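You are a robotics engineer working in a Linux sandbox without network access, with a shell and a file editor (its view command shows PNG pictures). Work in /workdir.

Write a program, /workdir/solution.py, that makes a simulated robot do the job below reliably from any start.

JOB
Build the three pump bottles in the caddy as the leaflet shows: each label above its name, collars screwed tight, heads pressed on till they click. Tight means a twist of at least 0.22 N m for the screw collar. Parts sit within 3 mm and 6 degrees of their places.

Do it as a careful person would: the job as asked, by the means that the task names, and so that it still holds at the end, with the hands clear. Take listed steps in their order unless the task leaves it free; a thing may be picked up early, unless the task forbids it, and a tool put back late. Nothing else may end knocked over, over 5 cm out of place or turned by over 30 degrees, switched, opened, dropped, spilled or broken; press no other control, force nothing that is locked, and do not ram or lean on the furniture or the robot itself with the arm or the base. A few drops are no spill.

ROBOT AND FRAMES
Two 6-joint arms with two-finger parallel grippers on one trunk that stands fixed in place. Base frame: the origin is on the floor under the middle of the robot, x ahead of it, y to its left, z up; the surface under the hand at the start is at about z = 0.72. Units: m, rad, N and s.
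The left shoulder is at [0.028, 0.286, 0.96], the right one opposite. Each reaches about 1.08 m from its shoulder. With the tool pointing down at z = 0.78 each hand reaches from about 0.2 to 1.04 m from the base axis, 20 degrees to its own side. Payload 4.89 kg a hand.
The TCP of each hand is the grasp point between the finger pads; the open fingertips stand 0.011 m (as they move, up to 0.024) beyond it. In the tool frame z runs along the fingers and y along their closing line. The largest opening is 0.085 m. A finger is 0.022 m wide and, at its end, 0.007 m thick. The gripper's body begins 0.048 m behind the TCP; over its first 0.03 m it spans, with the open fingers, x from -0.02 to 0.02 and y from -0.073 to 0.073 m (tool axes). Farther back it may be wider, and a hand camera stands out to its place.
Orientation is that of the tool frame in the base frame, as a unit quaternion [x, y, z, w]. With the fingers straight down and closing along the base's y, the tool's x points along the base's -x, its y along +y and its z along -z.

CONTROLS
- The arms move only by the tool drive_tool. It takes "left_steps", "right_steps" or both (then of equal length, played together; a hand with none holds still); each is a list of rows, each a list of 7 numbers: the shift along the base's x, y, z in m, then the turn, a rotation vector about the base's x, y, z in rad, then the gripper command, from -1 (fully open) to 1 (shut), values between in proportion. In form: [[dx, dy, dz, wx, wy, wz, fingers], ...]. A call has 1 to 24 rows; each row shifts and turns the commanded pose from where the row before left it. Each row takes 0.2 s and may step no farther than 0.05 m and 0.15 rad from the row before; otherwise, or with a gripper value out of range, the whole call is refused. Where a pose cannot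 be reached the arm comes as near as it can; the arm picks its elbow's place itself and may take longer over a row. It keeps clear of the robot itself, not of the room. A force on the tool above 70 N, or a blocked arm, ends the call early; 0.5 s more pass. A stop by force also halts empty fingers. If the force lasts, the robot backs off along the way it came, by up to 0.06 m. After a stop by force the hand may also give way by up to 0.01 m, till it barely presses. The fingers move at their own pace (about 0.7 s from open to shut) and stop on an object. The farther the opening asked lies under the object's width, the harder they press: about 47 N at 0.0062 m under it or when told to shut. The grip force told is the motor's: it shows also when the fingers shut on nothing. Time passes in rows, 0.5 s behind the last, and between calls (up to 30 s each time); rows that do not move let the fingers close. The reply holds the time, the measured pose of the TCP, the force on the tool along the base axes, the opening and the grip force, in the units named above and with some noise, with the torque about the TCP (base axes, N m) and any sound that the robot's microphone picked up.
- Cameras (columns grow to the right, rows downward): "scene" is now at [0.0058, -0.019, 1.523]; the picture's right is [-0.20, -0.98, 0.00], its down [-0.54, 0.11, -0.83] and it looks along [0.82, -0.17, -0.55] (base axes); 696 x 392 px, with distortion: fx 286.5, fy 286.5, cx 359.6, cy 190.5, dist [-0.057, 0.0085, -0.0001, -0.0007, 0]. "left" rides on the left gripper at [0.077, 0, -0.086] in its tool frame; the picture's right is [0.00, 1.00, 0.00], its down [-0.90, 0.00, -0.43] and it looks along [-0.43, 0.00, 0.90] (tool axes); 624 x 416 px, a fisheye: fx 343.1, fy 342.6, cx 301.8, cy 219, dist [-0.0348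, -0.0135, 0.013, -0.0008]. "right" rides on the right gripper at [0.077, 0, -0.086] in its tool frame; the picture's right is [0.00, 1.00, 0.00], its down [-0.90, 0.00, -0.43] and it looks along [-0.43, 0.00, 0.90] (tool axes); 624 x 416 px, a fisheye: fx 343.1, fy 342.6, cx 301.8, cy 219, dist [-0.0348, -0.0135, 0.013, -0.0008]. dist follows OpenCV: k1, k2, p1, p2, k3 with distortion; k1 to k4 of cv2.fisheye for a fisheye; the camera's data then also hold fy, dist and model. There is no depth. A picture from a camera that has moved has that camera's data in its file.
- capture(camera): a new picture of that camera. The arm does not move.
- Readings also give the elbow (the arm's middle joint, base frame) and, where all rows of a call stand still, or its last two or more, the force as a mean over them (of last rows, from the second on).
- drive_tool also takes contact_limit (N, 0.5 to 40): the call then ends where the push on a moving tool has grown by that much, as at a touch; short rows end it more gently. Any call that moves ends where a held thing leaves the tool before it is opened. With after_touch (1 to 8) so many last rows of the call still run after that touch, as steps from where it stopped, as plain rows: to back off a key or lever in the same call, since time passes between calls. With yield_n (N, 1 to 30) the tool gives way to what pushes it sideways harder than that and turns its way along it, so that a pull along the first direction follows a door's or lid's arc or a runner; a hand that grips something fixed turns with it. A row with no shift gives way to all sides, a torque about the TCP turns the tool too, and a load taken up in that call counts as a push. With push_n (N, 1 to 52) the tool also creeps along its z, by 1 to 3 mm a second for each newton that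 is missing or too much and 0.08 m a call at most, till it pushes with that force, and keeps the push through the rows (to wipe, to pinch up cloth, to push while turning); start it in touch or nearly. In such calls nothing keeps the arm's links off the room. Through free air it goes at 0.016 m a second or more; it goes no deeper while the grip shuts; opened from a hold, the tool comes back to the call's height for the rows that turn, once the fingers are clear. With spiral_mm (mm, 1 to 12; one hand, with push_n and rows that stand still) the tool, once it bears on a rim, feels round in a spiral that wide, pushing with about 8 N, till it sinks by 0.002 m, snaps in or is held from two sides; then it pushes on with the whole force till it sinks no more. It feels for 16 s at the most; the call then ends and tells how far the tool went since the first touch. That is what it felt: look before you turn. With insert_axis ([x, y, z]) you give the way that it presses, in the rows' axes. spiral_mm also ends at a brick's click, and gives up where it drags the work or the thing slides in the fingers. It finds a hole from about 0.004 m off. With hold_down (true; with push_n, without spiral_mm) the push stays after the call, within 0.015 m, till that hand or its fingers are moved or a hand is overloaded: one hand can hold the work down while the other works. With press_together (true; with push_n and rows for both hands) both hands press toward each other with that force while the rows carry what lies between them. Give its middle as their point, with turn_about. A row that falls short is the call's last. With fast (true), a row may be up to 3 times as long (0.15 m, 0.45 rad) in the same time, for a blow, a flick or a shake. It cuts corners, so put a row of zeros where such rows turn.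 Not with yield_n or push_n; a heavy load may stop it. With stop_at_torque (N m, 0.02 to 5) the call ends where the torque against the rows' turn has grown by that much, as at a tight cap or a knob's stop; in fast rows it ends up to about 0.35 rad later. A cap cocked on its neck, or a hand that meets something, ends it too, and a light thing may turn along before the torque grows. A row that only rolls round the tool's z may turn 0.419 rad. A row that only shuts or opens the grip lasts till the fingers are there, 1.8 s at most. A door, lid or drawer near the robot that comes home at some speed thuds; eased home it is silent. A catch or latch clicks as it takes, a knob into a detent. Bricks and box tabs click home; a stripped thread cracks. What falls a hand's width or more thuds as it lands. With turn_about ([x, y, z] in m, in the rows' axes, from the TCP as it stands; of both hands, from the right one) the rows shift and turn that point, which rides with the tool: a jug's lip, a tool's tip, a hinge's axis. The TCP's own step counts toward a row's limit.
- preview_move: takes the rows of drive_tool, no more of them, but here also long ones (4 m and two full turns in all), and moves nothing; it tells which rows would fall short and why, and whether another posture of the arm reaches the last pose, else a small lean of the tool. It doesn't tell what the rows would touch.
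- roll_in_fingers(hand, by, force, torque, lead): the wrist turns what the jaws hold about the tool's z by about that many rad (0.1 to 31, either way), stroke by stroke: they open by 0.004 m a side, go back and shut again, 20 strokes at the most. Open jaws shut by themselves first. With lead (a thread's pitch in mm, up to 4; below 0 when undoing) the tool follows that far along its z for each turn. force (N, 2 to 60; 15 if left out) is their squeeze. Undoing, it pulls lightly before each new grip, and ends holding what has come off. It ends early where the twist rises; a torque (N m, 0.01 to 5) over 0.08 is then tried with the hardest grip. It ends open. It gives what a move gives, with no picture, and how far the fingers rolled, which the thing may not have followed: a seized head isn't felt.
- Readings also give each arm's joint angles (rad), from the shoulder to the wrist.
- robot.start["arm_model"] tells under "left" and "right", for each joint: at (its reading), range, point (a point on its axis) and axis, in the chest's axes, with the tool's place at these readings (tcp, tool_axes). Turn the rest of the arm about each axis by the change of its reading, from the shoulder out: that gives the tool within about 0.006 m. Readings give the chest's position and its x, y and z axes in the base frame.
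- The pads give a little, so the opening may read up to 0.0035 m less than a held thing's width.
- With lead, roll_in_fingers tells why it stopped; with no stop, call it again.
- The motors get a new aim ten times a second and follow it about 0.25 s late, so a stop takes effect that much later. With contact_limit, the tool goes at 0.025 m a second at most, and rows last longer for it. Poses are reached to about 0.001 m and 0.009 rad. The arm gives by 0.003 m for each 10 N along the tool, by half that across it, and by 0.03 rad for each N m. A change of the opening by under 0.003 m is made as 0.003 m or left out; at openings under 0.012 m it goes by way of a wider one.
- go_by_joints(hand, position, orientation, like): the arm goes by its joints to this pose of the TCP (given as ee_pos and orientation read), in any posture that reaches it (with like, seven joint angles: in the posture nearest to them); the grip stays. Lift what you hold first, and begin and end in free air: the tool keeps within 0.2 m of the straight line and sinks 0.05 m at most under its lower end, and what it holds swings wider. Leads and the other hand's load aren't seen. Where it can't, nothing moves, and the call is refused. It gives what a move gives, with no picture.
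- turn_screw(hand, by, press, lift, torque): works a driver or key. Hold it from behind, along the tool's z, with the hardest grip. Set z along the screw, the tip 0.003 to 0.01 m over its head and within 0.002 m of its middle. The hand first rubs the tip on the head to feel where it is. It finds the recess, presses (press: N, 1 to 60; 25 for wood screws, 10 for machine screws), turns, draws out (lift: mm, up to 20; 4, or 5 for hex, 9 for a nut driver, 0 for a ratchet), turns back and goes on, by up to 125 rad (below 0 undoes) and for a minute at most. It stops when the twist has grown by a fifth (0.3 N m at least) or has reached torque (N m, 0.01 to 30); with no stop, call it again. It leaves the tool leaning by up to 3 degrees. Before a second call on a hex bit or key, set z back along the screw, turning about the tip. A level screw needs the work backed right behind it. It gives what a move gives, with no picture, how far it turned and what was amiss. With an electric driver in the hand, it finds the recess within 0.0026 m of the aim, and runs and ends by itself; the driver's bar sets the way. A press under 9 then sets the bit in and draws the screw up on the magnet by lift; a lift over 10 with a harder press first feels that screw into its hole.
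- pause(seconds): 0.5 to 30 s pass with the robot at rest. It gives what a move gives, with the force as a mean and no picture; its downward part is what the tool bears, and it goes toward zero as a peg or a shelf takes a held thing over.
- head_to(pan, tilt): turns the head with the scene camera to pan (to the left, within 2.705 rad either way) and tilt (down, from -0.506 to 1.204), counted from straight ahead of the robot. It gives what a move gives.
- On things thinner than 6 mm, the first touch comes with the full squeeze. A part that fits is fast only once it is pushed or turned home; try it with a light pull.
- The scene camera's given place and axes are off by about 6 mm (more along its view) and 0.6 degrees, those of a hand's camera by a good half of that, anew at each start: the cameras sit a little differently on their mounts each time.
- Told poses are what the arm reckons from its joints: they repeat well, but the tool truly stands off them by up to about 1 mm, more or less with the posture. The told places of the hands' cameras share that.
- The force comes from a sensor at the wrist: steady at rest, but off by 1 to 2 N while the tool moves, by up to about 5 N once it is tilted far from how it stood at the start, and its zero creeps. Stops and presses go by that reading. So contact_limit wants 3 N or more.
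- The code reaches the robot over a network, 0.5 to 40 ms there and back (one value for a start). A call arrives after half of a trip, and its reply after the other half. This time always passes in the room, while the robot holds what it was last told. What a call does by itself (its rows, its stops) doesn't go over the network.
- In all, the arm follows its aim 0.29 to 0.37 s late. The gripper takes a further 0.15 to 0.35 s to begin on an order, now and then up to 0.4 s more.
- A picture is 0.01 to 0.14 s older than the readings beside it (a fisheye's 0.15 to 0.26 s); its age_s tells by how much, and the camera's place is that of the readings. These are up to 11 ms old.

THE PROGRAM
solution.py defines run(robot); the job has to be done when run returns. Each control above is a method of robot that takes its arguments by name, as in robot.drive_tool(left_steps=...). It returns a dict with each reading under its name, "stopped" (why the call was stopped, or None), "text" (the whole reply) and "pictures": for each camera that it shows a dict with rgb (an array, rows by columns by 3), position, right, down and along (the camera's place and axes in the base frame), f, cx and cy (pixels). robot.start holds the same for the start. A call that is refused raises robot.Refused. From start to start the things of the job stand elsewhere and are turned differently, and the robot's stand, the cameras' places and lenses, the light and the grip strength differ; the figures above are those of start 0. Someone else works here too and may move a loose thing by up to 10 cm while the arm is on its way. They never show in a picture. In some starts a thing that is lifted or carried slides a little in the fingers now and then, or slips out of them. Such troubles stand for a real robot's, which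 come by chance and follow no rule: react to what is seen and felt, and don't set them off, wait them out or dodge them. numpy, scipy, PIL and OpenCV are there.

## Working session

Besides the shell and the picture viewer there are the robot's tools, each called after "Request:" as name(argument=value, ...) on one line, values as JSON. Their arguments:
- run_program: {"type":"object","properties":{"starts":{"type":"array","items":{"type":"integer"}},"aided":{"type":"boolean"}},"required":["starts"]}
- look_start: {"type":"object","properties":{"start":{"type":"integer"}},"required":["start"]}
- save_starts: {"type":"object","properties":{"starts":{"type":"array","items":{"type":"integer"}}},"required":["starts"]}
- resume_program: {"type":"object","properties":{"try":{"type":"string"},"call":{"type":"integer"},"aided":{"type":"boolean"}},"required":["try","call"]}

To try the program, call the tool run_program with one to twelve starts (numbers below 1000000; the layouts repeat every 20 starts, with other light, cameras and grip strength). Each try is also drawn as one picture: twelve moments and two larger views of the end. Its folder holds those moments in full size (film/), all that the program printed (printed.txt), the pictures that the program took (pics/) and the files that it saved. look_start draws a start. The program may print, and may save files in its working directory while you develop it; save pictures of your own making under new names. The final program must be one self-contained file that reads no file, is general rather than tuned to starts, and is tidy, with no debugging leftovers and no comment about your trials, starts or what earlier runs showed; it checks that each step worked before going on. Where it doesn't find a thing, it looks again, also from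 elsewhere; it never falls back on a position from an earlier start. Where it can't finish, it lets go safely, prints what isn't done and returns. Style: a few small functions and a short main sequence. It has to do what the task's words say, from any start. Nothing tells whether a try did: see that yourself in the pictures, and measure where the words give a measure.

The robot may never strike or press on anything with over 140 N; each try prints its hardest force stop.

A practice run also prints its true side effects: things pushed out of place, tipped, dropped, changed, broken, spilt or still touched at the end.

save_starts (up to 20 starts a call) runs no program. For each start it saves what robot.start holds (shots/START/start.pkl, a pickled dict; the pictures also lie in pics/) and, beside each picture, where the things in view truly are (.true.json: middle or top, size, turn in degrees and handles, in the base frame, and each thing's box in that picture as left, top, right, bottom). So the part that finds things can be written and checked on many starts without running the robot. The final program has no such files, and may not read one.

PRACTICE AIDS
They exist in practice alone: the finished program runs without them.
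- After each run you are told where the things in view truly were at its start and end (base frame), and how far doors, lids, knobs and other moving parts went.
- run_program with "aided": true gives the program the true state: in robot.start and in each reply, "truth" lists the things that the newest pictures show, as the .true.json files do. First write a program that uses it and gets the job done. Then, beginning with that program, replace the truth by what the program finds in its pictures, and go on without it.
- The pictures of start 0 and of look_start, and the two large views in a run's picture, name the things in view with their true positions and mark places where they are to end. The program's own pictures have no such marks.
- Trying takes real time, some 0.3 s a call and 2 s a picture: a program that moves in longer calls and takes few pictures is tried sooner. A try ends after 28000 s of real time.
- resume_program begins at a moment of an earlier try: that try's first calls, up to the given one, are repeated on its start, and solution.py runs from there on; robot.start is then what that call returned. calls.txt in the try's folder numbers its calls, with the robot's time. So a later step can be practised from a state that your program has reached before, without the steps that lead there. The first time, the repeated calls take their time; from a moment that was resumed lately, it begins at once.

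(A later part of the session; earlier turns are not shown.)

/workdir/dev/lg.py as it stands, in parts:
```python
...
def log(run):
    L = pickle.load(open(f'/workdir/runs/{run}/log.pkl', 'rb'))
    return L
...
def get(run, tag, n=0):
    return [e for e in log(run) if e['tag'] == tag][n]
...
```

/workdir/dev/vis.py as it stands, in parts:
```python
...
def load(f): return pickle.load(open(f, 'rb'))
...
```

```bash
cd /workdir/dev; cat act.py
```

```text
def relocate(view, part, others, reach):
    """Fit a loose part anew, within reach (mm) of where it was seen."""
    turns = [np.eye(4)] if part.kind.round else [spin(angle) for angle in span(0.2, 0.05)]
    fit = track(view, part, others, grid(span(reach, 1), span(reach, 1), span(reach / 2, 3)), (5, 5, 5, 0.1, 0.1, 0.2), turns)
    if tilt_of(fit.pose) < 0.12:
        fit = refine(view, Thing(part.kind, upright(fit.pose)), others, (3, 3, 3, 0.001, 0.001, 0.1))
    if fit.quality < FAINT:
        raise Trouble(f'the {part.kind.name} is not where it was')
    return fit


def rests(kind):
    """The poses in which a loose part of this kind may be found, at the origin."""
    if kind is PUMP:
        return [up(TABLE + 15 * MM)]
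    if kind is COLLAR:
        return [up(TABLE + 6 * MM)] + [up(TABLE + 7 * MM) @ spin(a) @ lean(0.43) @ spin(-a) for a in span(3.2, 0.785)[1:]]
    return [up(TABLE + 6 * MM) @ spin(angle) for angle in (span(3.2, 0.3) if kind is HEAD else span(0.7, 0.2))]


# ---------------------------------------------------------------- hands

DOWN = pose(turn=(0, np.pi, 0))
WIDE = 0.085
SLACK = 0.011           # how much wider than a part the fingers open
SKY = TABLE + 0.19      # nothing of the job stands this high
LEANS = (0, 0.25, 0.45, 0.65)


def body(opening):
    return Kind('hand', gripper(opening).blocks + [CAMERA])


def rows_between(start, goal, stride, swing=0.14, laps=0):
    """Even steps from one pose to another, which never wind the wrist through a half turn."""
    a, b = (np.r_[T[:3, 3], yaw_of(T), turn_of(spin(-yaw_of(T)) @ T)] for T in (start, goal))
    a[3] += 2 * np.pi * laps
    count = 1 + int(max(norm((b - a)[:3]) / stride, (abs(b[3] - a[3]) + norm((b - a)[4:])) / swing))
    path = [pose(x[:3]) @ spin(x[3]) @ pose(turn=x[4:]) for x in np.linspace(a, b, count + 1)]
    return [[*(q - p)[:3, 3], *turn_of(q @ inv(p))] for p, q in zip(path, path[1:])]


def raised(T, load=None):
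    """The hand's pose, lifted till the hand and its load pass over everything."""
    things = [Thing(body(0), T)] + ([Thing(load.kind, T @ load.pose)] if load else [])
    return up(max(0, SKY - min(thing.shell()[:, 2].min() for thing in things))) @ T


class Hand:
    def __init__(self, robot, name):
        self.robot, self.name, self.reply = robot, name, robot.start
        self.side = 1 if name == 'left' else -1
        self.home = pose((0.5, 0.44 * self.side, TABLE + 0.3))
        self.mount, self.fingers = np.eye(4), WIDE
        self.load = None      # the part in the fingers, in the hand's frame
        self.origin = None    # the hand's pose when it took that part
        self.other = None

    def reading(self, key):
        return self.reply[f'{self.name}_{key}']

    @property
    def pose(self):
        return pose(self.reading('ee_pos'), Rotation.from_quat(self.reading('orientation')).as_rotvec()) @ DOWN

    def steps(self, rows):
        return {self.name + '_steps': [[*map(float, row), 1 - 2 * self.fingers / WIDE] for row in rows]}

    def rows_to(self, goal, stride, swing=0.14):
        joints = self.reading('joint angles')
        laps = round((self.side * (joints[6] - joints[0]) - yaw_of(self.pose)) / (2 * np.pi))
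        return rows_between(self.pose, goal, stride, swing, laps)

    def reaches(self, *goals):
        """Whether the arm gets through these poses with some reach to spare."""
        self.other.park()
        goals = [pose((0.02, 0, 0)) @ goal for goal in goals]
        rows = self.rows_to(goals[0], 1, 1.5) + [row for a, b in zip(goals, goals[1:]) for row in rows_between(a, b, 1, 1.5)]
        return 'fall short' not in self.robot.preview_move(**self.steps(rows))['text']

    def drive(self, rows, **options):
        """Play the rows. Tells whether a touch ended them."""
        for first in range(0, len(rows), 24):
            self.reply = self.robot.drive_tool(**self.steps(rows[first:first + 24]), **options)
            if self.reply['stopped'] and 'as much as was asked' not in self.reply['stopped']:
                raise Trouble(self.reply['stopped'])
            if self.reply['stopped']:
                return True
        return False

    def move(self, goal, within=0.8 * MM):
        for _ in range(3):
            if norm((goal - self.pose)[:3, 3]) > within or norm(turn_of(goal @ inv(self.pose))) > 0.012:
                self.drive(self.rows_to(goal, 0.04))
        if norm((goal - self.pose)[:3, 3]) > within + 2 * MM or norm(turn_of(goal @ inv(self.pose))) > 0.03:
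            raise Trouble(f'the {self.name} hand falls short of its goal')

    def feel(self, goal, force=6, stride=4 * MM):
        """Go slowly to the goal, or till something is touched. Tells whether it was."""
        return self.drive(self.rows_to(goal, stride), contact_limit=force)

    def rise(self):
        if raised(self.pose, self.load)[2, 3] > self.pose[2, 3] + 2 * MM:
            self.drive(self.rows_to(raised(self.pose, self.load), 0.025))

    def park(self):
        self.rise()
        self.move(self.home, 5 * MM)

    def travel(self, goal):
        """Go over the top of everything to the goal, or to above it where it lies lower."""
        self.other.park()
        self.rise()
        self.move(raised(goal, self.load), 2 * MM)

    def descend(self, goal):
        """Go straight down to a goal in free air."""
        self.move(up(max(0, self.pose[2, 3] - goal[2, 3])) @ goal, 1.5 * MM)
        if self.feel(goal, stride=5 * MM):
            raise Trouble(f'something is in the way of the {self.name} hand')

    def set_fingers(self, opening):
        self.fingers = min(opening, WIDE)
        self.drive([np.zeros(6)])

    def clasp(self, kind):
        self.set_fingers(0)
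        if abs(self.reading('opening') - kind.width) > 4 * MM:
            raise Trouble(f'the fingers have not closed on the {kind.name}')

    def release(self):
        self.load = None
        self.set_fingers(self.reading('opening') + SLACK)

    def let_go(self):
        """Put back what the hand still holds, and lift it clear."""
        if self.load and self.reading('opening') > self.load.kind.width / 2:
            self.travel(self.origin)
            self.feel(up(-3 * MM) @ self.origin)
        if self.fingers == 0:
            self.release()
        self.rise()

    def look(self):
        self.reply = self.robot.pause(seconds=0.5)
        picture = self.robot.capture(camera=self.name)['pictures'][self.name]
        return View(picture, Thing(gripper(self.reading('opening')), self.pose), self.mount)

    def look_at(self, point, distance, yaw=0, leaning=0):
        for more in LEANS:
            goal = pose(point) @ spin(yaw) @ lean(leaning + more) @ pose(distance * np.array([-0.31, 0, 0.95]) - [-0.077, 0, 0.086])
            if self.reaches(raised(goal)):
                self.rise()
                self.fingers = WIDE
                self.travel(goal)
                return self.look()
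        raise Trouble(f'the {self.name} hand cannot look there')

    def see_load(self, view, others):
        """Where the held part is now: it may have slid or turned in the fingers."""
        kind = self.load.kind
        shifts = grid(span(2, 1), span(2.1, 0.7), np.arange(-6, 30 if kind in BOTTLES else 8)) * -1 @ (self.pose @ self.load.pose)[:3, :3].T
        turns = [spin(angle) for angle in span(0.6 if kind is HEAD else 0, 0.04)]
        fit = track(view, Thing(kind, self.pose @ self.load.pose), others, shifts, (1, 1, 9 if kind in BOTTLES else 2, 0.01, 0.02, 0.3), turns)
        if fit.quality < FAINT:
            raise Trouble(f'the {kind.name} is not seen in the fingers')
        return fit


# ---------------------------------------------------------------- the table

LOOKOUTS = (    # spots to look at, ahead of the caddy and to one side of it, and the hand's yaw and lean
    (0.06, 0.24, 0, 0), (0.04, 0.22, 0, 0.45), (0.06, 0.26, 0.9, 0.1), (0.04, 0.2, -0.9, 0.1),
    (0.08, 0.02, 0, 0), (-0.08, 0.3, 0, 0), (0.06, 0.42, 0, 0.2), (0.06, -0.22, 0, 0))
TRIES = 6


class Bench:
    """What is known of the things on the table."""

    def __init__(self, robot):
        self.robot, self.hands = robot, [Hand(robot, 'left'), Hand(robot, 'right')]
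        self.hands[0].other, self.hands[1].other = self.hands[::-1]
        self.caddy, self.order = None, BOTTLES
        self.built = [[], [], []]                # the kinds that are home in each pocket
        self.play = [np.eye(4)] * 3              # how each bottle stands within its pocket
        self.loose = []

    def place(self, slot, height=0):
        return self.caddy.pose @ pose((0, POCKETS[slot] * MM, height)) @ self.play[slot]

    def stack(self, slot):
        return [Thing(kind, self.place(slot, kind.seat)) for kind in self.built[slot]]

    def fixed(self):
        return [self.caddy] + [thing for slot in range(3) for thing in self.stack(slot)]

    def around(self, part):
        return self.fixed() + [thing for thing in self.loose if thing.kind is RACK or norm(thing.middle - part.middle) > 0.02]

    def hands_for(self, point):
        """The hands, the handier one first: near the caddy the one that is there already."""
        if norm((point - self.caddy.middle)[:2]) < 0.1:
            return sorted(self.hands, key=lambda hand: norm(hand.pose[:2, 3] - point[:2]))
        return self.hands if point[1] > self.caddy.middle[1] else self.hands[::-1]

    def find_caddy(self, attempt):
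        kind = joined(self.fixed()).kind if self.caddy else CADDY
        x, y = ((0.7, 0), (0.7, 0.1), (0.7, -0.15), (0.55, 0.15), (0.82, -0.05), (0.55, -0.2))[attempt]
        view = self.hands[y < 0].look_at((x, y, TABLE), 0.44)
        fits = search(view, kind, [up(TABLE) @ spin(angle) for angle in span(0.55, 0.05)], [])
        if not fits:
            raise Trouble('the caddy is not seen')
        self.caddy = Thing(CADDY, upright(fits[0].pose, TABLE))

    def locate(self, view, slot, others):
        """Fit the caddy with all that is in it anew, and then the bottle in one pocket."""
        fit = track(view, joined(self.fixed()), others, grid(span(6, 1), span(6, 1), [0]), (3, 3, 0.5, 0.002, 0.002, 0.03))
        if fit.quality < FAINT:
            raise Trouble('the caddy is not where it was')
        self.caddy = Thing(CADDY, upright(fit.pose, TABLE))
        if self.built[slot]:
            others = [*others, self.caddy, *(thing for other in {0, 1, 2} - {slot} for thing in self.stack(other))]
            self.settle(slot, track(view, joined(self.stack(slot)), others, grid(span(3, 1), span(3, 1), [0]), (2, 2, 0.3, 0.002, 0.002, 0.05)))

    def settle(self, slot, bottle):
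        if bottle.quality < FAINT:
            raise Trouble('a bottle is not in its pocket any more')
        self.play[slot] = self.play[slot] @ inv(self.place(slot)) @ upright(bottle.pose, TABLE)

    def survey(self, side, x, y, yaw, leaning):
        """Look at one side of the caddy and take stock of the loose things there."""
        spot = apply(self.caddy.pose, np.array([x, side * y, 0]))
        view = self.hands_for(spot)[0].look_at(spot, 0.42, side * yaw, leaning)
        unseen, self.loose = [thing for thing in self.loose if norm((thing.middle - spot)[:2]) > 0.2], []
        for kind in (RACK, *BOTTLES, PUMP, COLLAR, HEAD):
            count = (1 if kind in (RACK, *BOTTLES) else 3) - sum(kind in kinds for kinds in self.built)
            turns = [up(TABLE) @ spin(angle) for angle in span(0.55, 0.05)] if kind is RACK else rests(kind)
            fits = search(view, kind, turns, self.fixed() + self.loose) if count else []
            self.loose += distinct(fits + [thing for thing in unseen if thing.kind is kind], 20 * MM)[:count]

    def find(self, kind, attempt):
        """A loose part of this kind, looked at from close by."""
        side = -1 if kind in (PUMP, HEAD) else 1
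        for x, y, yaw, leaning in LOOKOUTS[attempt // 2:]:
            self.survey(side, x, y, yaw, leaning)
            parts = [thing for thing in self.loose if thing.kind is kind]
            for part in parts[::-1 if attempt > 2 else 1]:
                view = self.hands_for(part.middle)[0].look_at(part.middle, 0.22, side * yaw, max(leaning, 0.3))
                seen = identify(view, part, rests(kind), self.around(part), 8)
                self.loose.remove(part)
                if seen.quality > 0.4:
                    return seen
        raise Trouble(f'no loose {kind.name} is seen')

    def inspect(self, slot, kind, height):
        """The part of this kind that stands at this height over a pocket, if it is there."""
        part = Thing(kind, self.place(slot, height))
        view = self.hands_for(part.middle)[0].look_at(part.middle, 0.2, 0, 0.4)
        self.locate(view, slot, [part])
        part = Thing(kind, self.place(slot, height))
        turns = [spin(angle) for angle in span(0.6 if kind is HEAD else 0 if kind.round else 0.06, 0.03)]
        fit = track(view, part, self.fixed(), grid(span(2, 1), span(2, 1), span(8, 1)), (1, 1, 5, 0.02, 0.02, 0.3), turns)
        return fit if fit.quality > FAINT else None

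    def let_go(self):
        for hand in self.hands:
            hand.let_go()


# ---------------------------------------------------------------- steps

def clearance(hand, things):
    """The least room that the hand has on its way down to its pose."""
    shell = hand.shell()
    points = np.vstack([shell + [0, 0, height] for height in (0, 0.02, 0.05, 0.09)])
    return min(shell[:, 2].min() - TABLE, *(thing.distance(points).min() for thing in things))


def grips(kind):
    """The hand's poses on a part, the plainest first."""
    ways = sorted(product((*LEANS, -0.25, -0.45), span(3.2, np.pi / 6)[1:]), key=lambda way: abs(way[0]) + 0.5 * abs(way[1]) + (way[0] < 0))
    for leaning, turn in ways:
        grip = up(kind.ledge + (2 + 7 * np.cos(leaning) + 11 * abs(np.sin(leaning))) * MM) @ spin(turn) @ lean(leaning) @ up(0.016)
        if Thing(kind, np.eye(4)).distance(Thing(body(kind.width + 4 * MM), grip).shell()).min() > 0:
            yield grip


def plan(bench, part, slot):
    """A hand and a grip with room and reach both at the part and at its place, and the part's turn there."""
    kind, things = part.kind, bench.around(part)
    for hand in bench.hands_for(part.middle):
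        for grip in grips(kind):
            turn = spin(-yaw_of(grip) if kind.round else 0)
            ends = part.pose @ grip, bench.place(slot, kind.landing) @ turn @ grip
            if min(clearance(Thing(body(kind.width + SLACK), end), things) for end in ends) > 1 * MM:
                above = [raised(end, Thing(kind, inv(grip))) for end in ends]
                if hand.reaches(above[0], ends[0], above[0], above[1], ends[1]):
                    return hand, grip, turn
    raise Trouble(f'there is no way to grip the {kind.name}')


def pick(bench, hand, part, grip):
    others = bench.around(part)
    hand.fingers = part.kind.width + SLACK
    hand.travel(part.pose @ grip)
    hand.descend(up(0.06) @ part.pose @ grip)
    part = relocate(hand.look(), part, others, 6)
    hand.move(up(0.06) @ part.pose @ grip)
    blocked = hand.feel(part.pose @ grip, stride=5 * MM)
    part = relocate(hand.look(), part, others, 4)
    goal = part.pose @ grip
    shortfall = hand.pose[2, 3] - goal[2, 3]
    if shortfall > 8 * MM:
        raise Trouble(f'the fingers do not get down round the {part.kind.name}')
    hand.move(up(shortfall + blocked * MM) @ goal)
    hand.clasp(part.kind)
    hand.load, hand.origin = Thing(part.kind, inv(hand.pose) @ part.pose), hand.pose


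def aim(bench, hand, slot, turn):
    """From one look: the hand's pose that would set the foot of its load on the table under its place."""
    view = hand.look()
    part = hand.see_load(view, bench.fixed())
    bench.locate(view, slot, [part])
    return bench.place(slot) @ turn @ inv(part.pose) @ hand.pose


def put(bench, hand, slot, turn):
    """Lower the held part till it rests at its place."""
    kind = hand.load.kind
    hand.travel(bench.place(slot) @ turn @ inv(hand.load.pose))
    base = aim(bench, hand, slot, turn)
    for _ in range(3):
        hand.descend(up(kind.entry + 0.01) @ base)
        for _ in range(3):
            base = aim(bench, hand, slot, turn)
            miss = inv(hand.pose) @ up(kind.entry + 0.01) @ base
            hand.move(hand.pose @ miss)
            if norm(miss[:3, 3]) < 1.5 * MM and norm(turn_of(miss)) < 0.03:
                break
        for _ in range(3):
            hand.feel(up(kind.landing - 6 * MM) @ base, *((3, 2 * MM) if kind is HEAD else ()))
            if hand.pose[2, 3] < base[2, 3] + kind.landing + 2 * MM:
                return
        base = aim(bench, hand, slot, turn)
        if hand.pose[2, 3] < base[2, 3] + kind.landing + 2 * MM:
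            return
        hand.drive(hand.rows_to(up(base[2, 3] + kind.entry + 0.01 - hand.pose[2, 3]) @ hand.pose, 0.01))
    raise Trouble(f'the {kind.name} does not go into its place')


def sits(bench, slot, part, low, high):
    """Whether a part that was seen stands over its pocket, with its foot between these heights."""
    miss = inv(bench.place(slot)) @ part.pose
    return norm(miss[:2, 3]) < 2.5 * MM and low - 2 * MM < miss[2, 3] < high + 2 * MM and tilt_of(miss) < 0.08


def bring(bench, slot, kind, attempt):
    """Fetch a part and set it on its place."""
    seen = attempt and bench.inspect(slot, kind, kind.landing)
    if not seen:
        part = bench.find(kind, attempt)
        hand, grip, turn = plan(bench, part, slot)
        pick(bench, hand, part, grip)
        put(bench, hand, slot, turn)
        if kind is HEAD:
            hand.feel(up(-0.022) @ hand.pose, 28, 1 * MM)
        hand.release()
        seen = bench.inspect(slot, kind, kind.landing)
    if not seen or not sits(bench, slot, seen, kind.seat, kind.landing):
        raise Trouble(f'the {kind.name} does not sit at its place')
    if kind in BOTTLES:
        bench.settle(slot, seen)


def stand_over(bench, slot, part):
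    """Bring a hand that reaches there upright over a pocket, its fingers open for the topmost part."""
    for hand in bench.hands_for(part.middle):
        if hand.reaches(raised(part.pose)):
            hand.fingers = part.kind.width + SLACK
            hand.travel(part.pose)
            bench.locate(hand.look(), slot, [part])
            return hand
    raise Trouble('neither hand reaches over the pocket')


def twist(hand, torque):
    """Turn the gripped collar clockwise in small steps till it bears this torque, and then centre its bottle."""
    start, zero = yaw_of(hand.pose), hand.reading('moment')[2]
    while hand.reading('moment')[2] - zero < torque:
        if start - yaw_of(hand.pose) > 0.4:
            raise Trouble('the collar is still loose')
        hand.drive([[0, 0, 0, 0, 0, -0.004 if hand.reading('moment')[2] - zero > 0.04 else -0.008]])
    hand.drive([[0, 0, 0, 0, 0, 0.03]] * 2)


def tighten(bench, slot, attempt):
    hand = stand_over(bench, slot, Thing(COLLAR, bench.place(slot, COLLAR.landing)))
    hand.descend(bench.place(slot, COLLAR.landing + 0.025))
    hand.reply = bench.robot.roll_in_fingers(hand=hand.name, by=22, force=7, torque=0.08, lead=3)
    hand.move(bench.place(slot, COLLAR.seat + 0.026))
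    hand.clasp(COLLAR)
    twist(hand, 0.36)
    hand.release()
    seen = bench.inspect(slot, COLLAR, COLLAR.seat)
    if not seen or not sits(bench, slot, seen, COLLAR.seat, COLLAR.seat):
        raise Trouble('the collar is not screwed down')


def press(bench, slot, attempt):
    hand = stand_over(bench, slot, Thing(HEAD, bench.place(slot, HEAD.landing)))
    home = bench.place(slot, HEAD.seat + 0.0427)    # the shut fingertips lie on a head that is home
    hand.set_fingers(0)
    hand.descend(up(0.013) @ home)
    if not hand.feel(up(-5 * MM) @ home, 5, 3 * MM):
        raise Trouble('no head is felt on the pump')
    hand.drive([np.zeros(6)] * 15, push_n=48)
    if 'snap' not in hand.reply['text'] and hand.pose[2, 3] > home[2, 3] + 1.5 * MM:
        raise Trouble('the head has not clicked')
    hand.rise()


def point_spout(bench, slot, attempt):
    for _ in range(3):
        seen = bench.inspect(slot, HEAD, HEAD.seat)
        if not seen or not sits(bench, slot, seen, HEAD.seat, HEAD.seat):
            raise Trouble('the head is not home')
        askew = yaw_of(inv(bench.caddy.pose) @ seen.pose)
        if abs(askew) < 0.06:
            return
        hand = stand_over(bench, slot, seen)
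        grip = upright(bench.place(slot, HEAD.seat + 0.026)) @ spin(-yaw_of(bench.play[slot]))
        hand.descend(grip @ spin(askew))
        hand.clasp(HEAD)
        hand.drive(hand.rows_to(grip @ spin(-0.06 * np.sign(askew)), 1, 0.03))
        hand.move(grip)
        hand.release()
    raise Trouble('the spout does not point to the front')


def get_ready(bench, attempt):
    """Find the caddy, calibrate both cameras on it, read its strips and take stock of the parts."""
    bench.find_caddy(attempt)
    for hand in bench.hands:
        top = apply(bench.caddy.pose, np.array([0, 0.03 * hand.side, 0.045]))
        hand.mount = np.eye(4)
        views = [hand.look_at(top, 0.29, yaw * hand.side) for yaw in (1.5, -1.5, 0)] + [hand.look_at(top, 0.22, 0, 0.65)]
        hand.mount, caddy = calibrate(views, bench.caddy)
        bench.caddy = Thing(CADDY, upright(caddy.pose, TABLE))
    bench.order = bottle_order(views[-1], caddy)
    bench.survey(-1, *LOOKOUTS[0])


def persist(bench, step, *arguments):
    """Do a step; after trouble let go, find the caddy again and try anew."""
    for attempt in range(TRIES):
        try:
            if attempt:
                bench.let_go()
            if attempt > 1 and step is not get_ready:
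                bench.find_caddy(attempt - 2)
            return step(bench, *arguments, attempt)
        except (Trouble, bench.robot.Refused) as trouble:
            print(f'{step.__name__}: {trouble}')
    raise Trouble(f'gave up after {TRIES} tries')


def build(bench):
    persist(bench, get_ready)
    for kinds, finish in ((bench.order, []), ([PUMP] * 3, []), ([COLLAR] * 3, [tighten]), ([HEAD] * 3, [press, point_spout])):
        for slot, kind in enumerate(kinds):
            persist(bench, bring, slot, kind)
            for step in finish:
                persist(bench, step, slot)
            bench.built[slot].append(kind)


def run(robot):
    bench = Bench(robot)
    for stage in (lambda: build(bench), bench.let_go, *(hand.park for hand in bench.hands)):
        try:
            stage()
        except (Trouble, robot.Refused) as trouble:
            print(trouble)
    for bottle, built in zip(bench.order, bench.built):
        missing = [kind.name for kind in (bottle, PUMP, COLLAR, HEAD)[len(built):]]
        print(f'{bottle.name}:', 'not done: ' + ', '.join(missing) if missing else 'built')
```

```bash
cd /workdir/dev; cat rec.py; echo ------; cat dv.py; echo -----; cat ev.py; echo ----; cat t1.py; echo ---; cat x1.py; ls /workdir/runs; ls /workdir/runs/020* | head -40
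```

```text
# ======== development recorder (not part of the final program)
import pickle, sys, time, traceback
LOG, FITS, EV = [], [], open('ev.txt', 'w', buffering=1)
def _stack(): return [f.name for f in traceback.extract_stack()[:-2] if f.name not in ('<lambda>', '<genexpr>', '<listcomp>', '<module>', 'run', '_run', '_run_code', '_run_module_as_main', 'build', 'persist', 'wrapped', 'call', 'track', 'identify')][-5:]
class _Robot:
    def __init__(s, r): s._r, s.start, s.Refused, s.n, s.t, s.truth = r, r.start, r.Refused, 0, 0, None
    def __getattr__(s, name):
        def call(**kw):
            o = getattr(s._r, name)(**kw); s.n += 1; s.t = o.get('time', s.t)
            if name == 'capture': s.truth = o.get('truth')
            elif name != 'pause':
                h = kw.get('hand') or ('left' if 'left_steps' in kw else 'right')
                extra = [l[:110] for l in o['text'].split('\n') if not l.startswith(('time', 'left_', 'right_', 'chest', 'head pan', 'left joints', 'right joints'))]
                print(s.n, s.t, '/'.join(_stack()[-3:]), h[0], len(kw.get(h + '_steps', [])), o.get(h + '_ee_pos'), o.get(h + '_opening'), o.get(h + '_ft_force'), (o.get(h + '_moment') or [0] * 3)[2], extra or '', file=EV)
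            return o
        return call
_look = Hand.look
def look(self):
    v = _look(self); p = dict(v.lens); p['png'] = cv2.imencode('.png', p.pop('rgb'))[1]; v.index = len(LOG)
    LOG.append(dict(tag='/'.join(_stack()), call=self.robot.n, hand=self.name, pic=p, mount=self.mount, last={k: x for k, x in self.reply.items() if k not in ('pictures', 'truth')}, truth=self.robot.truth))
    print(self.robot.n, 'PIC', v.index, LOG[-1]['tag'], file=EV)
    return v
Hand.look = look
def _spy(f):
    def wrapped(view, *a, **k):
        t0 = time.process_time(); r = f(view, *a, **k)
        for t in (r if isinstance(r, list) else [r]):
            FITS.append(dict(pic=view.index, fn=f.__name__, by=_stack()[-1], kind=t.kind.name, pose=t.pose, q=t.quality))
            print('      fit', view.index, f.__name__, _stack()[-1], t.kind.name, (t.pose[:3, 3] * 1e3).round(1), 'yaw %.1f tilt %.1f q %.2f  %.1fs' % (np.degrees(yaw_of(t.pose)), np.degrees(tilt_of(t.pose)), t.quality, time.process_time() - t0), file=EV)
        return r
    return wrapped
_track, _identify = _spy(track), _spy(identify)
track0, identify0 = track, identify
def track(*a, **k): return (track0 if sys._getframe(1).f_code.co_name in ('identify', 'relocate') else _track)(*a, **k)
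def identify(*a, **k): return (_identify if sys._getframe(1).f_code.co_name == 'find' else identify0)(*a, **k)
search, relocate = _spy(search), _spy(relocate)
def _init(self, *a): Exception.__init__(self, *a); print('TROUBLE', a, '/'.join(_stack()), file=EV)
Trouble.__init__ = _init
_persist, STATES = persist, []
def persist(bench, step, *a):
    STATES.append(dict(call=bench.robot.n, step=step.__name__, args=[getattr(x, 'name', x) for x in a], mounts=[h.mount for h in bench.hands], caddy=bench.caddy and bench.caddy.pose, play=list(bench.play), built=[[k.name for k in b] for b in bench.built]))
    print('STEP', bench.robot.n, step.__name__, STATES[-1]['args'], file=EV)
    return _persist(bench, step, *a)
_run = run
def run(robot):
    try: _run(_Robot(robot))
    finally: pickle.dump(LOG, open('log.pkl', 'wb')); pickle.dump((FITS, STATES), open('fits.pkl', 'wb'))
------
import sys; sys.path.insert(0, '/workdir/dev')
from lg import *
from prog import *
import time
np.set_printoptions(precision=2, suppress=True, linewidth=170)
def tool(e):
    h = e['hand']; return pose(e['last'][h + '_ee_pos'], Rotation.from_quat(e['last'][h + '_orientation']).as_rotvec()) @ DOWN
def view(run, i):
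    e = log(run)[i]; return View(pic(e), Thing(gripper(e['last'][e['hand'] + '_opening']), tool(e)), e['mount'])
@functools.lru_cache(50)
def fits(run): return pickle.load(open(f'/workdir/runs/{run}/fits.pkl', 'rb'))
KINDS = {k.name: k for k in (CADDY, RACK, PUMP, COLLAR, HEAD, *BOTTLES)}
NAMES = {'bottle':'refill bottle','pump':'dip tube pump','collar':'screw collar','head':'pump head','caddy':'shower caddy'}
HEIGHT = {'bottle': .113, 'pump': .14, 'collar': .018, 'head': .019, 'caddy': .045}
def truths(e, name):
    out = []
    for t in e['truth'] or []:
        if t.get('name') == NAMES[name] and 'size' in t:
            T = pose([*t['centre'][:2], (t['foot_top_z'][0] + t['foot_top_z'][1] + 2 * t['centre'][2]) / 4 - HEIGHT[name] / 2], [0, 0, np.radians(t['yaw'] + 90)])
            if name == 'head': T = T @ pose([0.012, 0, 0])
            out.append((T, t))
    return out
def overlay(v, things, others=(), sc=3, size=None, centre=None):
    im = cv2.resize(v.lens['rgb'], None, fx=sc, fy=sc, interpolation=cv2.INTER_CUBIC); allp = []
    for t in things:
        P, n = v.outline(t, [o for o in others if o is not t]); px = (v.project(apply(t.pose, P)) + 0.5 + 0.5j) * sc; allp += list(px)
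        for q in px: cv2.circle(im, (int(q.real), int(q.imag)), 1 if sc > 1 else 0, (255, 0, 0), -1)
    if size:
        c = centre * sc if centre is not None else np.mean(allp) if allp else 0j
        im = cv2.getRectSubPix(im, (size, size), (float(c.real), float(c.imag)))
    return im[::-1, ::-1]
if __name__ == '__main__':   # dv.py scale cols run:pic[:kindfilter] ...
    ims, names = [], []
    for a in sys.argv[3:]:
        run, i, *k = a.split(':'); i = int(i); v = view(run, i)
        ts = [Thing(KINDS[f['kind']], f['pose']) for f in fits(run)[0] if f['pic'] == i and k and k[0] in f['kind']]
        ims.append(overlay(v, ts[-3:], sc=2, size=400) if k and ts else v.lens['rgb'][::-1, ::-1]); names.append(a[4:])
    mont(ims, '/workdir/pics/m.png', int(sys.argv[2]), float(sys.argv[1]), names)
-----
import sys, re
run, pat = sys.argv[1], sys.argv[2]
b, a = (int(x) for x in (sys.argv[3:5] or (8, 0)))
L = open(f'/workdir/runs/{run}/ev.txt').read().split('\n')
last = -1
for i, l in enumerate(L):
    if re.search(pat, l):
        lo = max(last + 1, i - b)
        if lo > last + 1: print('--')
        for x in L[lo:i + a + 1]: print(re.sub(r""""(left|right) joints allow[^"]*",? ?|_run_module_as_main.|_run_code.""", "", x).replace("the force on the tool changed by as much as was asked", "touch")[:210])
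        last = i + a
----
from dv import *
for run in ('018_start0', '018_start16')[int(sys.argv[1])::2]:
    for i, e in enumerate(log(run)):
        v = view(run, i)
        if e['tag'].endswith('find/look_at'):
            f = [f for f in fits(run)[0] if f['pic'] == i][-1]; K = KINDS[f['kind']]; t0 = time.time()
            r = identify(v, Thing(K, f['pose']), rests(K), [], 8); name = K.name.split()[-1]
            T, t = min(truths(e, name), key=lambda t: norm(t[0][:3, 3] - r.pose[:3, 3]))
            print(run[4:], i, K.name, 'err', (r.pose - T)[:3, 3] * 1e3, 'yaw %.0f tilt %.0f/%d q %.2f (was %.2f) %.1fs' % (np.degrees(yaw_of(r.pose) - yaw_of(T)), np.degrees(tilt_of(r.pose)), t['tilt'], r.quality, f['q'], time.time() - t0))
        if 'survey' in e['tag'] and i in (51, 92, 107, 104):
            for K in (HEAD, COLLAR):
                t0 = time.time(); r = search(v, K, rests(K), [])
                print('   ', i, K.name, [((x.pose[:3, 3] * 1e3).round().tolist(), round(np.degrees(yaw_of(x.pose))), round(np.degrees(tilt_of(x.pose))), round(float(x.quality), 2)) for x in r], round(time.time() - t0, 1))
---

def run(robot):
    robot = _Robot(robot); h = Hand(robot, 'left'); h.fingers = 0.046; base = upright(h.pose); out = open('out.txt', 'w', buffering=1)
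    def st(tag):
        t = robot.capture(camera='scene')['truth']; t = robot.capture(camera='left')['truth']
        g = lambda n: min([x for x in t if x.get('name') == n and 'size' in x], key=lambda x: norm(np.array(x['centre']) - [.74, .044, .83]))
        print(tag, [l for l in h.reply['text'].split('\n') if l.startswith(('fingers', 'stro', 'stop', 'heard'))], 'caddy', g('shower caddy')['centre'], g('shower caddy')['yaw'], 'bottle', g('refill bottle')['yaw'], 'collar', g('screw collar')['yaw'], g('screw collar')['foot_top_z'], file=out)
    for force, torque, by in ((8, 0.08, 22), (5, 0.05, 5), (8, 0.25, 5)):
        h.reply = robot.roll_in_fingers(hand='left', by=by, force=force, torque=torque, lead=3); st(f'roll {force} {torque}')
        h.move(upright(base, 0.859)); h.clasp(COLLAR); z = h.reading('moment')[2]; M = []
        for i in range(70):
            h.drive([[0, 0, 0, 0, 0, -0.004 if M and M[-1][1] > 0.06 else -0.008]]); M.append((round(yaw_of(h.pose), 3), round(h.reading('moment')[2] - z, 2)))
            if M[-1][1] > 0.28: break
        print([(float(a), float(b)) for a, b in M], file=out); st('twisted')
        M = []
        for i in range(16):
            h.drive([[0, 0, 0, 0, 0, 0.012]]); M.append((round(yaw_of(h.pose), 3), round(h.reading('moment')[2] - z, 2)))
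        print([(float(a), float(b)) for a, b in M], file=out); st('back')
        h.drive([[0, 0, 0, 0, 0, 0.1]] * 15); h.release(); h.move(upright(base, 0.86)); st('undone')
002_start1
003_start0
004_start6
005_start6
006_start6
007_start6
008_start6
009_start6
010_start6
011_start0
011_start3
012_start1
012_start10
012_start12
012_start15
012_start16
012_start19
012_start2
012_start3
012_start4
012_start5
012_start7
012_start8
013_start19
014_start19
015_start19
016_start19
017_start19
018_start0
018_start16
019_start0
020_start11
020_start13
020_start14
020_start17
020_start18
020_start2
020_start20
020_start21
020_start24
020_start3
020_start39
020_start9
/workdir/runs/020_start11:
calls.txt
ev.txt
film
film.png
fits.pkl
log.pkl
pics
printed.txt
solution.py

/workdir/runs/020_start13:
calls.txt
ev.txt
film
film.png
fits.pkl
log.pkl
pics
printed.txt
solution.py

/workdir/runs/020_start14:
calls.txt
ev.txt
film
film.png
fits.pkl
log.pkl
pics
printed.txt
solution.py

/workdir/runs/020_start17:
calls.txt
ev.txt
film
film.png
fits.pkl
log.pkl
```

```bash
cd /workdir; for r in runs/018_* runs/020_*; do echo "== $r"; grep -E "TROUBLE|thud|left the|slipp" $r/ev.txt | cut -c1-190 | head -8; done
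```

```text
== runs/018_start0
TROUBLE ('the right hand cannot look there',) _run_module_as_main/_run_code/bring/inspect/look_at
TROUBLE ('the right hand cannot look there',) _run_module_as_main/_run_code/bring/inspect/look_at
TROUBLE ('the pump is not seen in the fingers',) _run_code/bring/put/aim/see_load
TROUBLE ('no loose pump is seen',) _run_module_as_main/_run_code/bring/find
TROUBLE ('the pump is not seen in the fingers',) _run_code/bring/put/aim/see_load
TROUBLE ('the pump is not seen in the fingers',) _run_code/bring/put/aim/see_load
TROUBLE ('no loose pump is seen',) _run_module_as_main/_run_code/bring/find
TROUBLE ('no loose pump is seen',) _run_module_as_main/_run_code/bring/find
== runs/018_start16
TROUBLE ('the right hand cannot look there',) _run_module_as_main/_run_code/bring/inspect/look_at
TROUBLE ('the right hand cannot look there',) _run_module_as_main/_run_code/bring/inspect/look_at
TROUBLE ('no loose pump is seen',) _run_module_as_main/_run_code/bring/find
TROUBLE ('no loose pump is seen',) _run_module_as_main/_run_code/bring/find
TROUBLE ('no loose pump is seen',) _run_module_as_main/_run_code/bring/find
TROUBLE ('the collar is not where it was',) _run_module_as_main/_run_code/bring/pick/relocate
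TROUBLE ('the right hand cannot look there',) _run_module_as_main/_run_code/bring/inspect/look_at
584 1009.3 travel/rise/drive r 8 [0.7207, -0.2133, 0.912] 0.0 [-1.0, -0.2, -0.5] 0.03 ["right joints allow a turn about the tool's z of: [2.967, -3.142]", 'stopped in row 8 (right hand): the
== runs/020_start11
TROUBLE ('the collar is still loose',) tighten/twist
TROUBLE ('the collar is not where it was',) bring/pick/relocate
== runs/020_start13
539 1009.2 travel/rise/drive r 8 [0.7198, -0.3257, 0.9355] 0.0 [-0.3, 0.5, -1.1] -0.01 ['heard: thud', 'stopped in row 8 (right hand): the held thing left the tool; the commanded pose is now
TROUBLE ('stopped in row 8 (right hand): the held thing left the tool; the commanded pose is now the measured one',) bring/put/travel/rise/drive
TROUBLE ('the spout does not point to the front',) point_spout
TROUBLE ('something is in the way of the right hand',) point_spout/descend
TROUBLE ('the spout does not point to the front',) point_spout
TROUBLE ('something is in the way of the left hand',) point_spout/descend
TROUBLE ('the head is not home',) point_spout
TROUBLE ('the caddy is not seen',) find_caddy
== runs/020_start14
== runs/020_start17
== runs/020_start18
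239 394.4 travel/move/drive r 5 [0.7391, -0.103, 1.0412] 0.0 [0.0, -0.9, -0.6] 0.0 ['heard: thud', 'stopped in row 5 (right hand): the held thing left the tool; the commanded pose is now the
TROUBLE ('stopped in row 5 (right hand): the held thing left the tool; the commanded pose is now the measured one',) bring/put/travel/move/drive
TROUBLE ('no loose pump is seen',) bring/find
TROUBLE ('no loose pump is seen',) bring/find
TROUBLE ('no loose pump is seen',) bring/find
TROUBLE ('no loose pump is seen',) bring/find
TROUBLE ('the caddy is not seen',) find_caddy
TROUBLE ('gave up after 6 tries',) 
== runs/020_start2
== runs/020_start20
TROUBLE ('there is no way to grip the head',) bring/plan
== runs/020_start21
103 175.4 descend/feel/drive l 4 [0.7408, 0.0207, 0.8614] 0.0389 [0.1, 0.0, 0.7] 0.03 ['stopped in row 4 (left hand): the held thing left the tool; the commanded pose is now the measured one
TROUBLE ('stopped in row 4 (left hand): the held thing left the tool; the commanded pose is now the measured one',) bring/put/descend/feel/drive
104 176.1 travel/rise/drive l 6 [0.7408, 0.0204, 0.8705] 0.0259 [0.1, -0.4, -0.4] -0.01 ['stopped in row 1 (left hand): the held thing left the tool; the commanded pose is now the measured o
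TROUBLE ('stopped in row 1 (left hand): the held thing left the tool; the commanded pose is now the measured one',) let_go/let_go/travel/rise/drive
TROUBLE ('the head is not where it was',) bring/pick/relocate
TROUBLE ('there is no way to grip the head',) bring/plan
TROUBLE ('there is no way to grip the head',) bring/plan
634 1326.0 travel/rise/drive r 8 [0.7212, -0.1633, 0.9296] 0.0 [-0.2, 0.0, 0.9] -0.01 ['stopped in row 8 (right hand): the held thing left the tool; the commanded pose is now the measured on
== runs/020_start24
TROUBLE ('the pump is not where it was',) bring/pick/relocate
TROUBLE ('the collar is not where it was',) bring/pick/relocate
== runs/020_start3
TROUBLE ('the head is not where it was',) bring/pick/relocate
== runs/020_start39
TROUBLE ('the collar is still loose',) tighten/twist
TROUBLE ('there is no way to grip the head',) bring/plan
TROUBLE ('there is no way to grip the head',) bring/plan
== runs/020_start9
```

```bash
cd /workdir; export OMP_NUM_THREADS=1; cat > dev/t2.py <<'E'
from dv import *
for run, name in (('018_start16','pump head'),('020_start18','dip tube pump'),('020_start21','pump head')):
    L = log(run)
    seen=set()
    for e in L[-14:]:
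        for t in e['truth'] or []:
            if t.get('name')==name and t.get('tilt',0)>20:
                s=str({k:v for k,v in t.items() if k not in('box','boxes')})
                if s[:80] not in seen: print(run, s[:600]); seen.add(s[:80])
import pickle
s=pickle.load(open('/workdir/shots/0/start.pkl','rb'))
for j in s['arm_model']['right']['joints'] if 'joints' in s['arm_model']['right'] else s['arm_model']['right'].items(): print(j)
print({k:v for k,v in s['arm_model']['right'].items() if k!='joints'})
E
cd dev; python t2.py; cat lg.py
```

```text
018_start16 {'name': 'pump head', 'centre': [0.79, -0.224, 0.738], 'size': [0.024, 0.048, 0.019], 'yaw': -74.0, 'tilt': 90, 'foot_top_z': [0.72, 0.756]}
020_start18 {'name': 'dip tube pump', 'centre': [0.771, -0.156, 0.73], 'size': [0.026, 0.026, 0.14], 'yaw': -118.0, 'tilt': 84, 'foot_top_z': [0.707, 0.752]}
020_start21 {'name': 'pump head', 'centre': [0.803, -0.19, 0.738], 'size': [0.024, 0.048, 0.019], 'yaw': -171.0, 'tilt': 180, 'foot_top_z': [0.729, 0.748]}
('at', [-0.15097, 0.2892, 0.0, 1.4118, 1.70205, 1.57272, -0.15115])
('range', [[-2.96706, 2.96706], [-1.65806, 1.95477], [0.0, 0.0], [0.03491, 2.86234], [-1.15192, 4.76475], [-2.96706, 2.96706], [-3.05433, 3.05433]])
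('point', [[0.06, -0.42, 0.0], [0.0808, -0.2836, 0.0], [0.0808, -0.2836, 0.0], [0.1809, -0.4313, 0.4073], [0.5652, -0.4898, 0.3564], [0.5843, -0.3642, 0.3564], [0.6832, -0.3795, 0.2565]])
('axis', [[0.0, 0.0, 1.0], [0.1504, 0.9886, 0.0], [0.0, 0.0, 0.0], [0.1504, 0.9886, 0.0], [-0.1504, -0.9886, 0.0], [-0.9886, 0.1504, -0.0009], [0.0006, -0.0021, -1.0]])
('slides', [False, False, False, False, False, False, False])
('tcp', [0.6833, -0.3798, 0.1145])
('tool_axes', [[-1.0, -0.0002, -0.0006], [-0.0002, 1.0, -0.0021], [0.0006, -0.0021, -1.0]])
{'at': [-0.15097, 0.2892, 0.0, 1.4118, 1.70205, 1.57272, -0.15115], 'range': [[-2.96706, 2.96706], [-1.65806, 1.95477], [0.0, 0.0], [0.03491, 2.86234], [-1.15192, 4.76475], [-2.96706, 2.96706], [-3.05433, 3.05433]], 'point': [[0.06, -0.42, 0.0], [0.0808, -0.2836, 0.0], [0.0808, -0.2836, 0.0], [0.1809, -0.4313, 0.4073], [0.5652, -0.4898, 0.3564], [0.5843, -0.3642, 0.3564], [0.6832, -0.3795, 0.2565]], 'axis': [[0.0, 0.0, 1.0], [0.1504, 0.9886, 0.0], [0.0, 0.0, 0.0], [0.1504, 0.9886, 0.0], [-0.1504, -0.9886, 0.0], [-0.9886, 0.1504, -0.0009], [0.0006, -0.0021, -1.0]], 'slides': [False, False, False, False, False, False, False], 'tcp': [0.6833, -0.3798, 0.1145], 'tool_axes': [[-1.0, -0.0002, -0.0006], [-0.0002, 1.0, -0.0021], [0.0006, -0.0021, -1.0]]}
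import pickle, cv2, numpy as np, glob, os, functools
@functools.lru_cache(20)
def log(run):
    L = pickle.load(open(f'/workdir/runs/{run}/log.pkl', 'rb'))
    return L
def pic(e):
    p = dict(e['pic']); p['rgb'] = cv2.imdecode(p['png'], 1); return p
def get(run, tag, n=0):
    return [e for e in log(run) if e['tag'] == tag][n]
RUNS = ['011_start0'] + [os.path.basename(d) for d in sorted(glob.glob('/workdir/runs/012_*'), key=lambda s: int(s.split('start')[1]))]
def mont(ims, out, cols=3, sc=1, names=None):
    ims = [cv2.resize(np.ascontiguousarray(i if i.ndim == 3 else np.dstack([i] * 3)), None, fx=sc, fy=sc, interpolation=cv2.INTER_CUBIC) for i in ims]
    H = max(i.shape[0] for i in ims); W = max(i.shape[1] for i in ims)
    M = np.zeros((H * ((len(ims) + cols - 1) // cols), W * cols, 3), np.uint8)
    for k, i in enumerate(ims):
        i = np.clip(i, 0, 255).astype(np.uint8).copy()
        if names: cv2.putText(i, str(names[k]), (3, 12), 0, 0.42, (255, 255, 0), 1)
        M[k // cols * H:k // cols * H + i.shape[0], k % cols * W:k % cols * W + i.shape[1]] = i
    cv2.imwrite(out, M[..., ::-1])
if __name__ == '__main__':
    import sys
    run, sc, cols = sys.argv[1], float(sys.argv[2]), int(sys.argv[3])
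    ims, names = [], []
    for t in sys.argv[4:]:
        r = run
        if '/' in t: r, t = t.split('/')
        t, n = (t.split(':') + ['0'])[:2]
        e = get(r, t, int(n)); im = pic(e)['rgb']
        ims.append(im[::-1, ::-1] if im.shape[1] == 624 else im); names.append(r[4:] + ' ' + t)
    mont(ims, '/workdir/pics/m.png', cols, sc, names)
```

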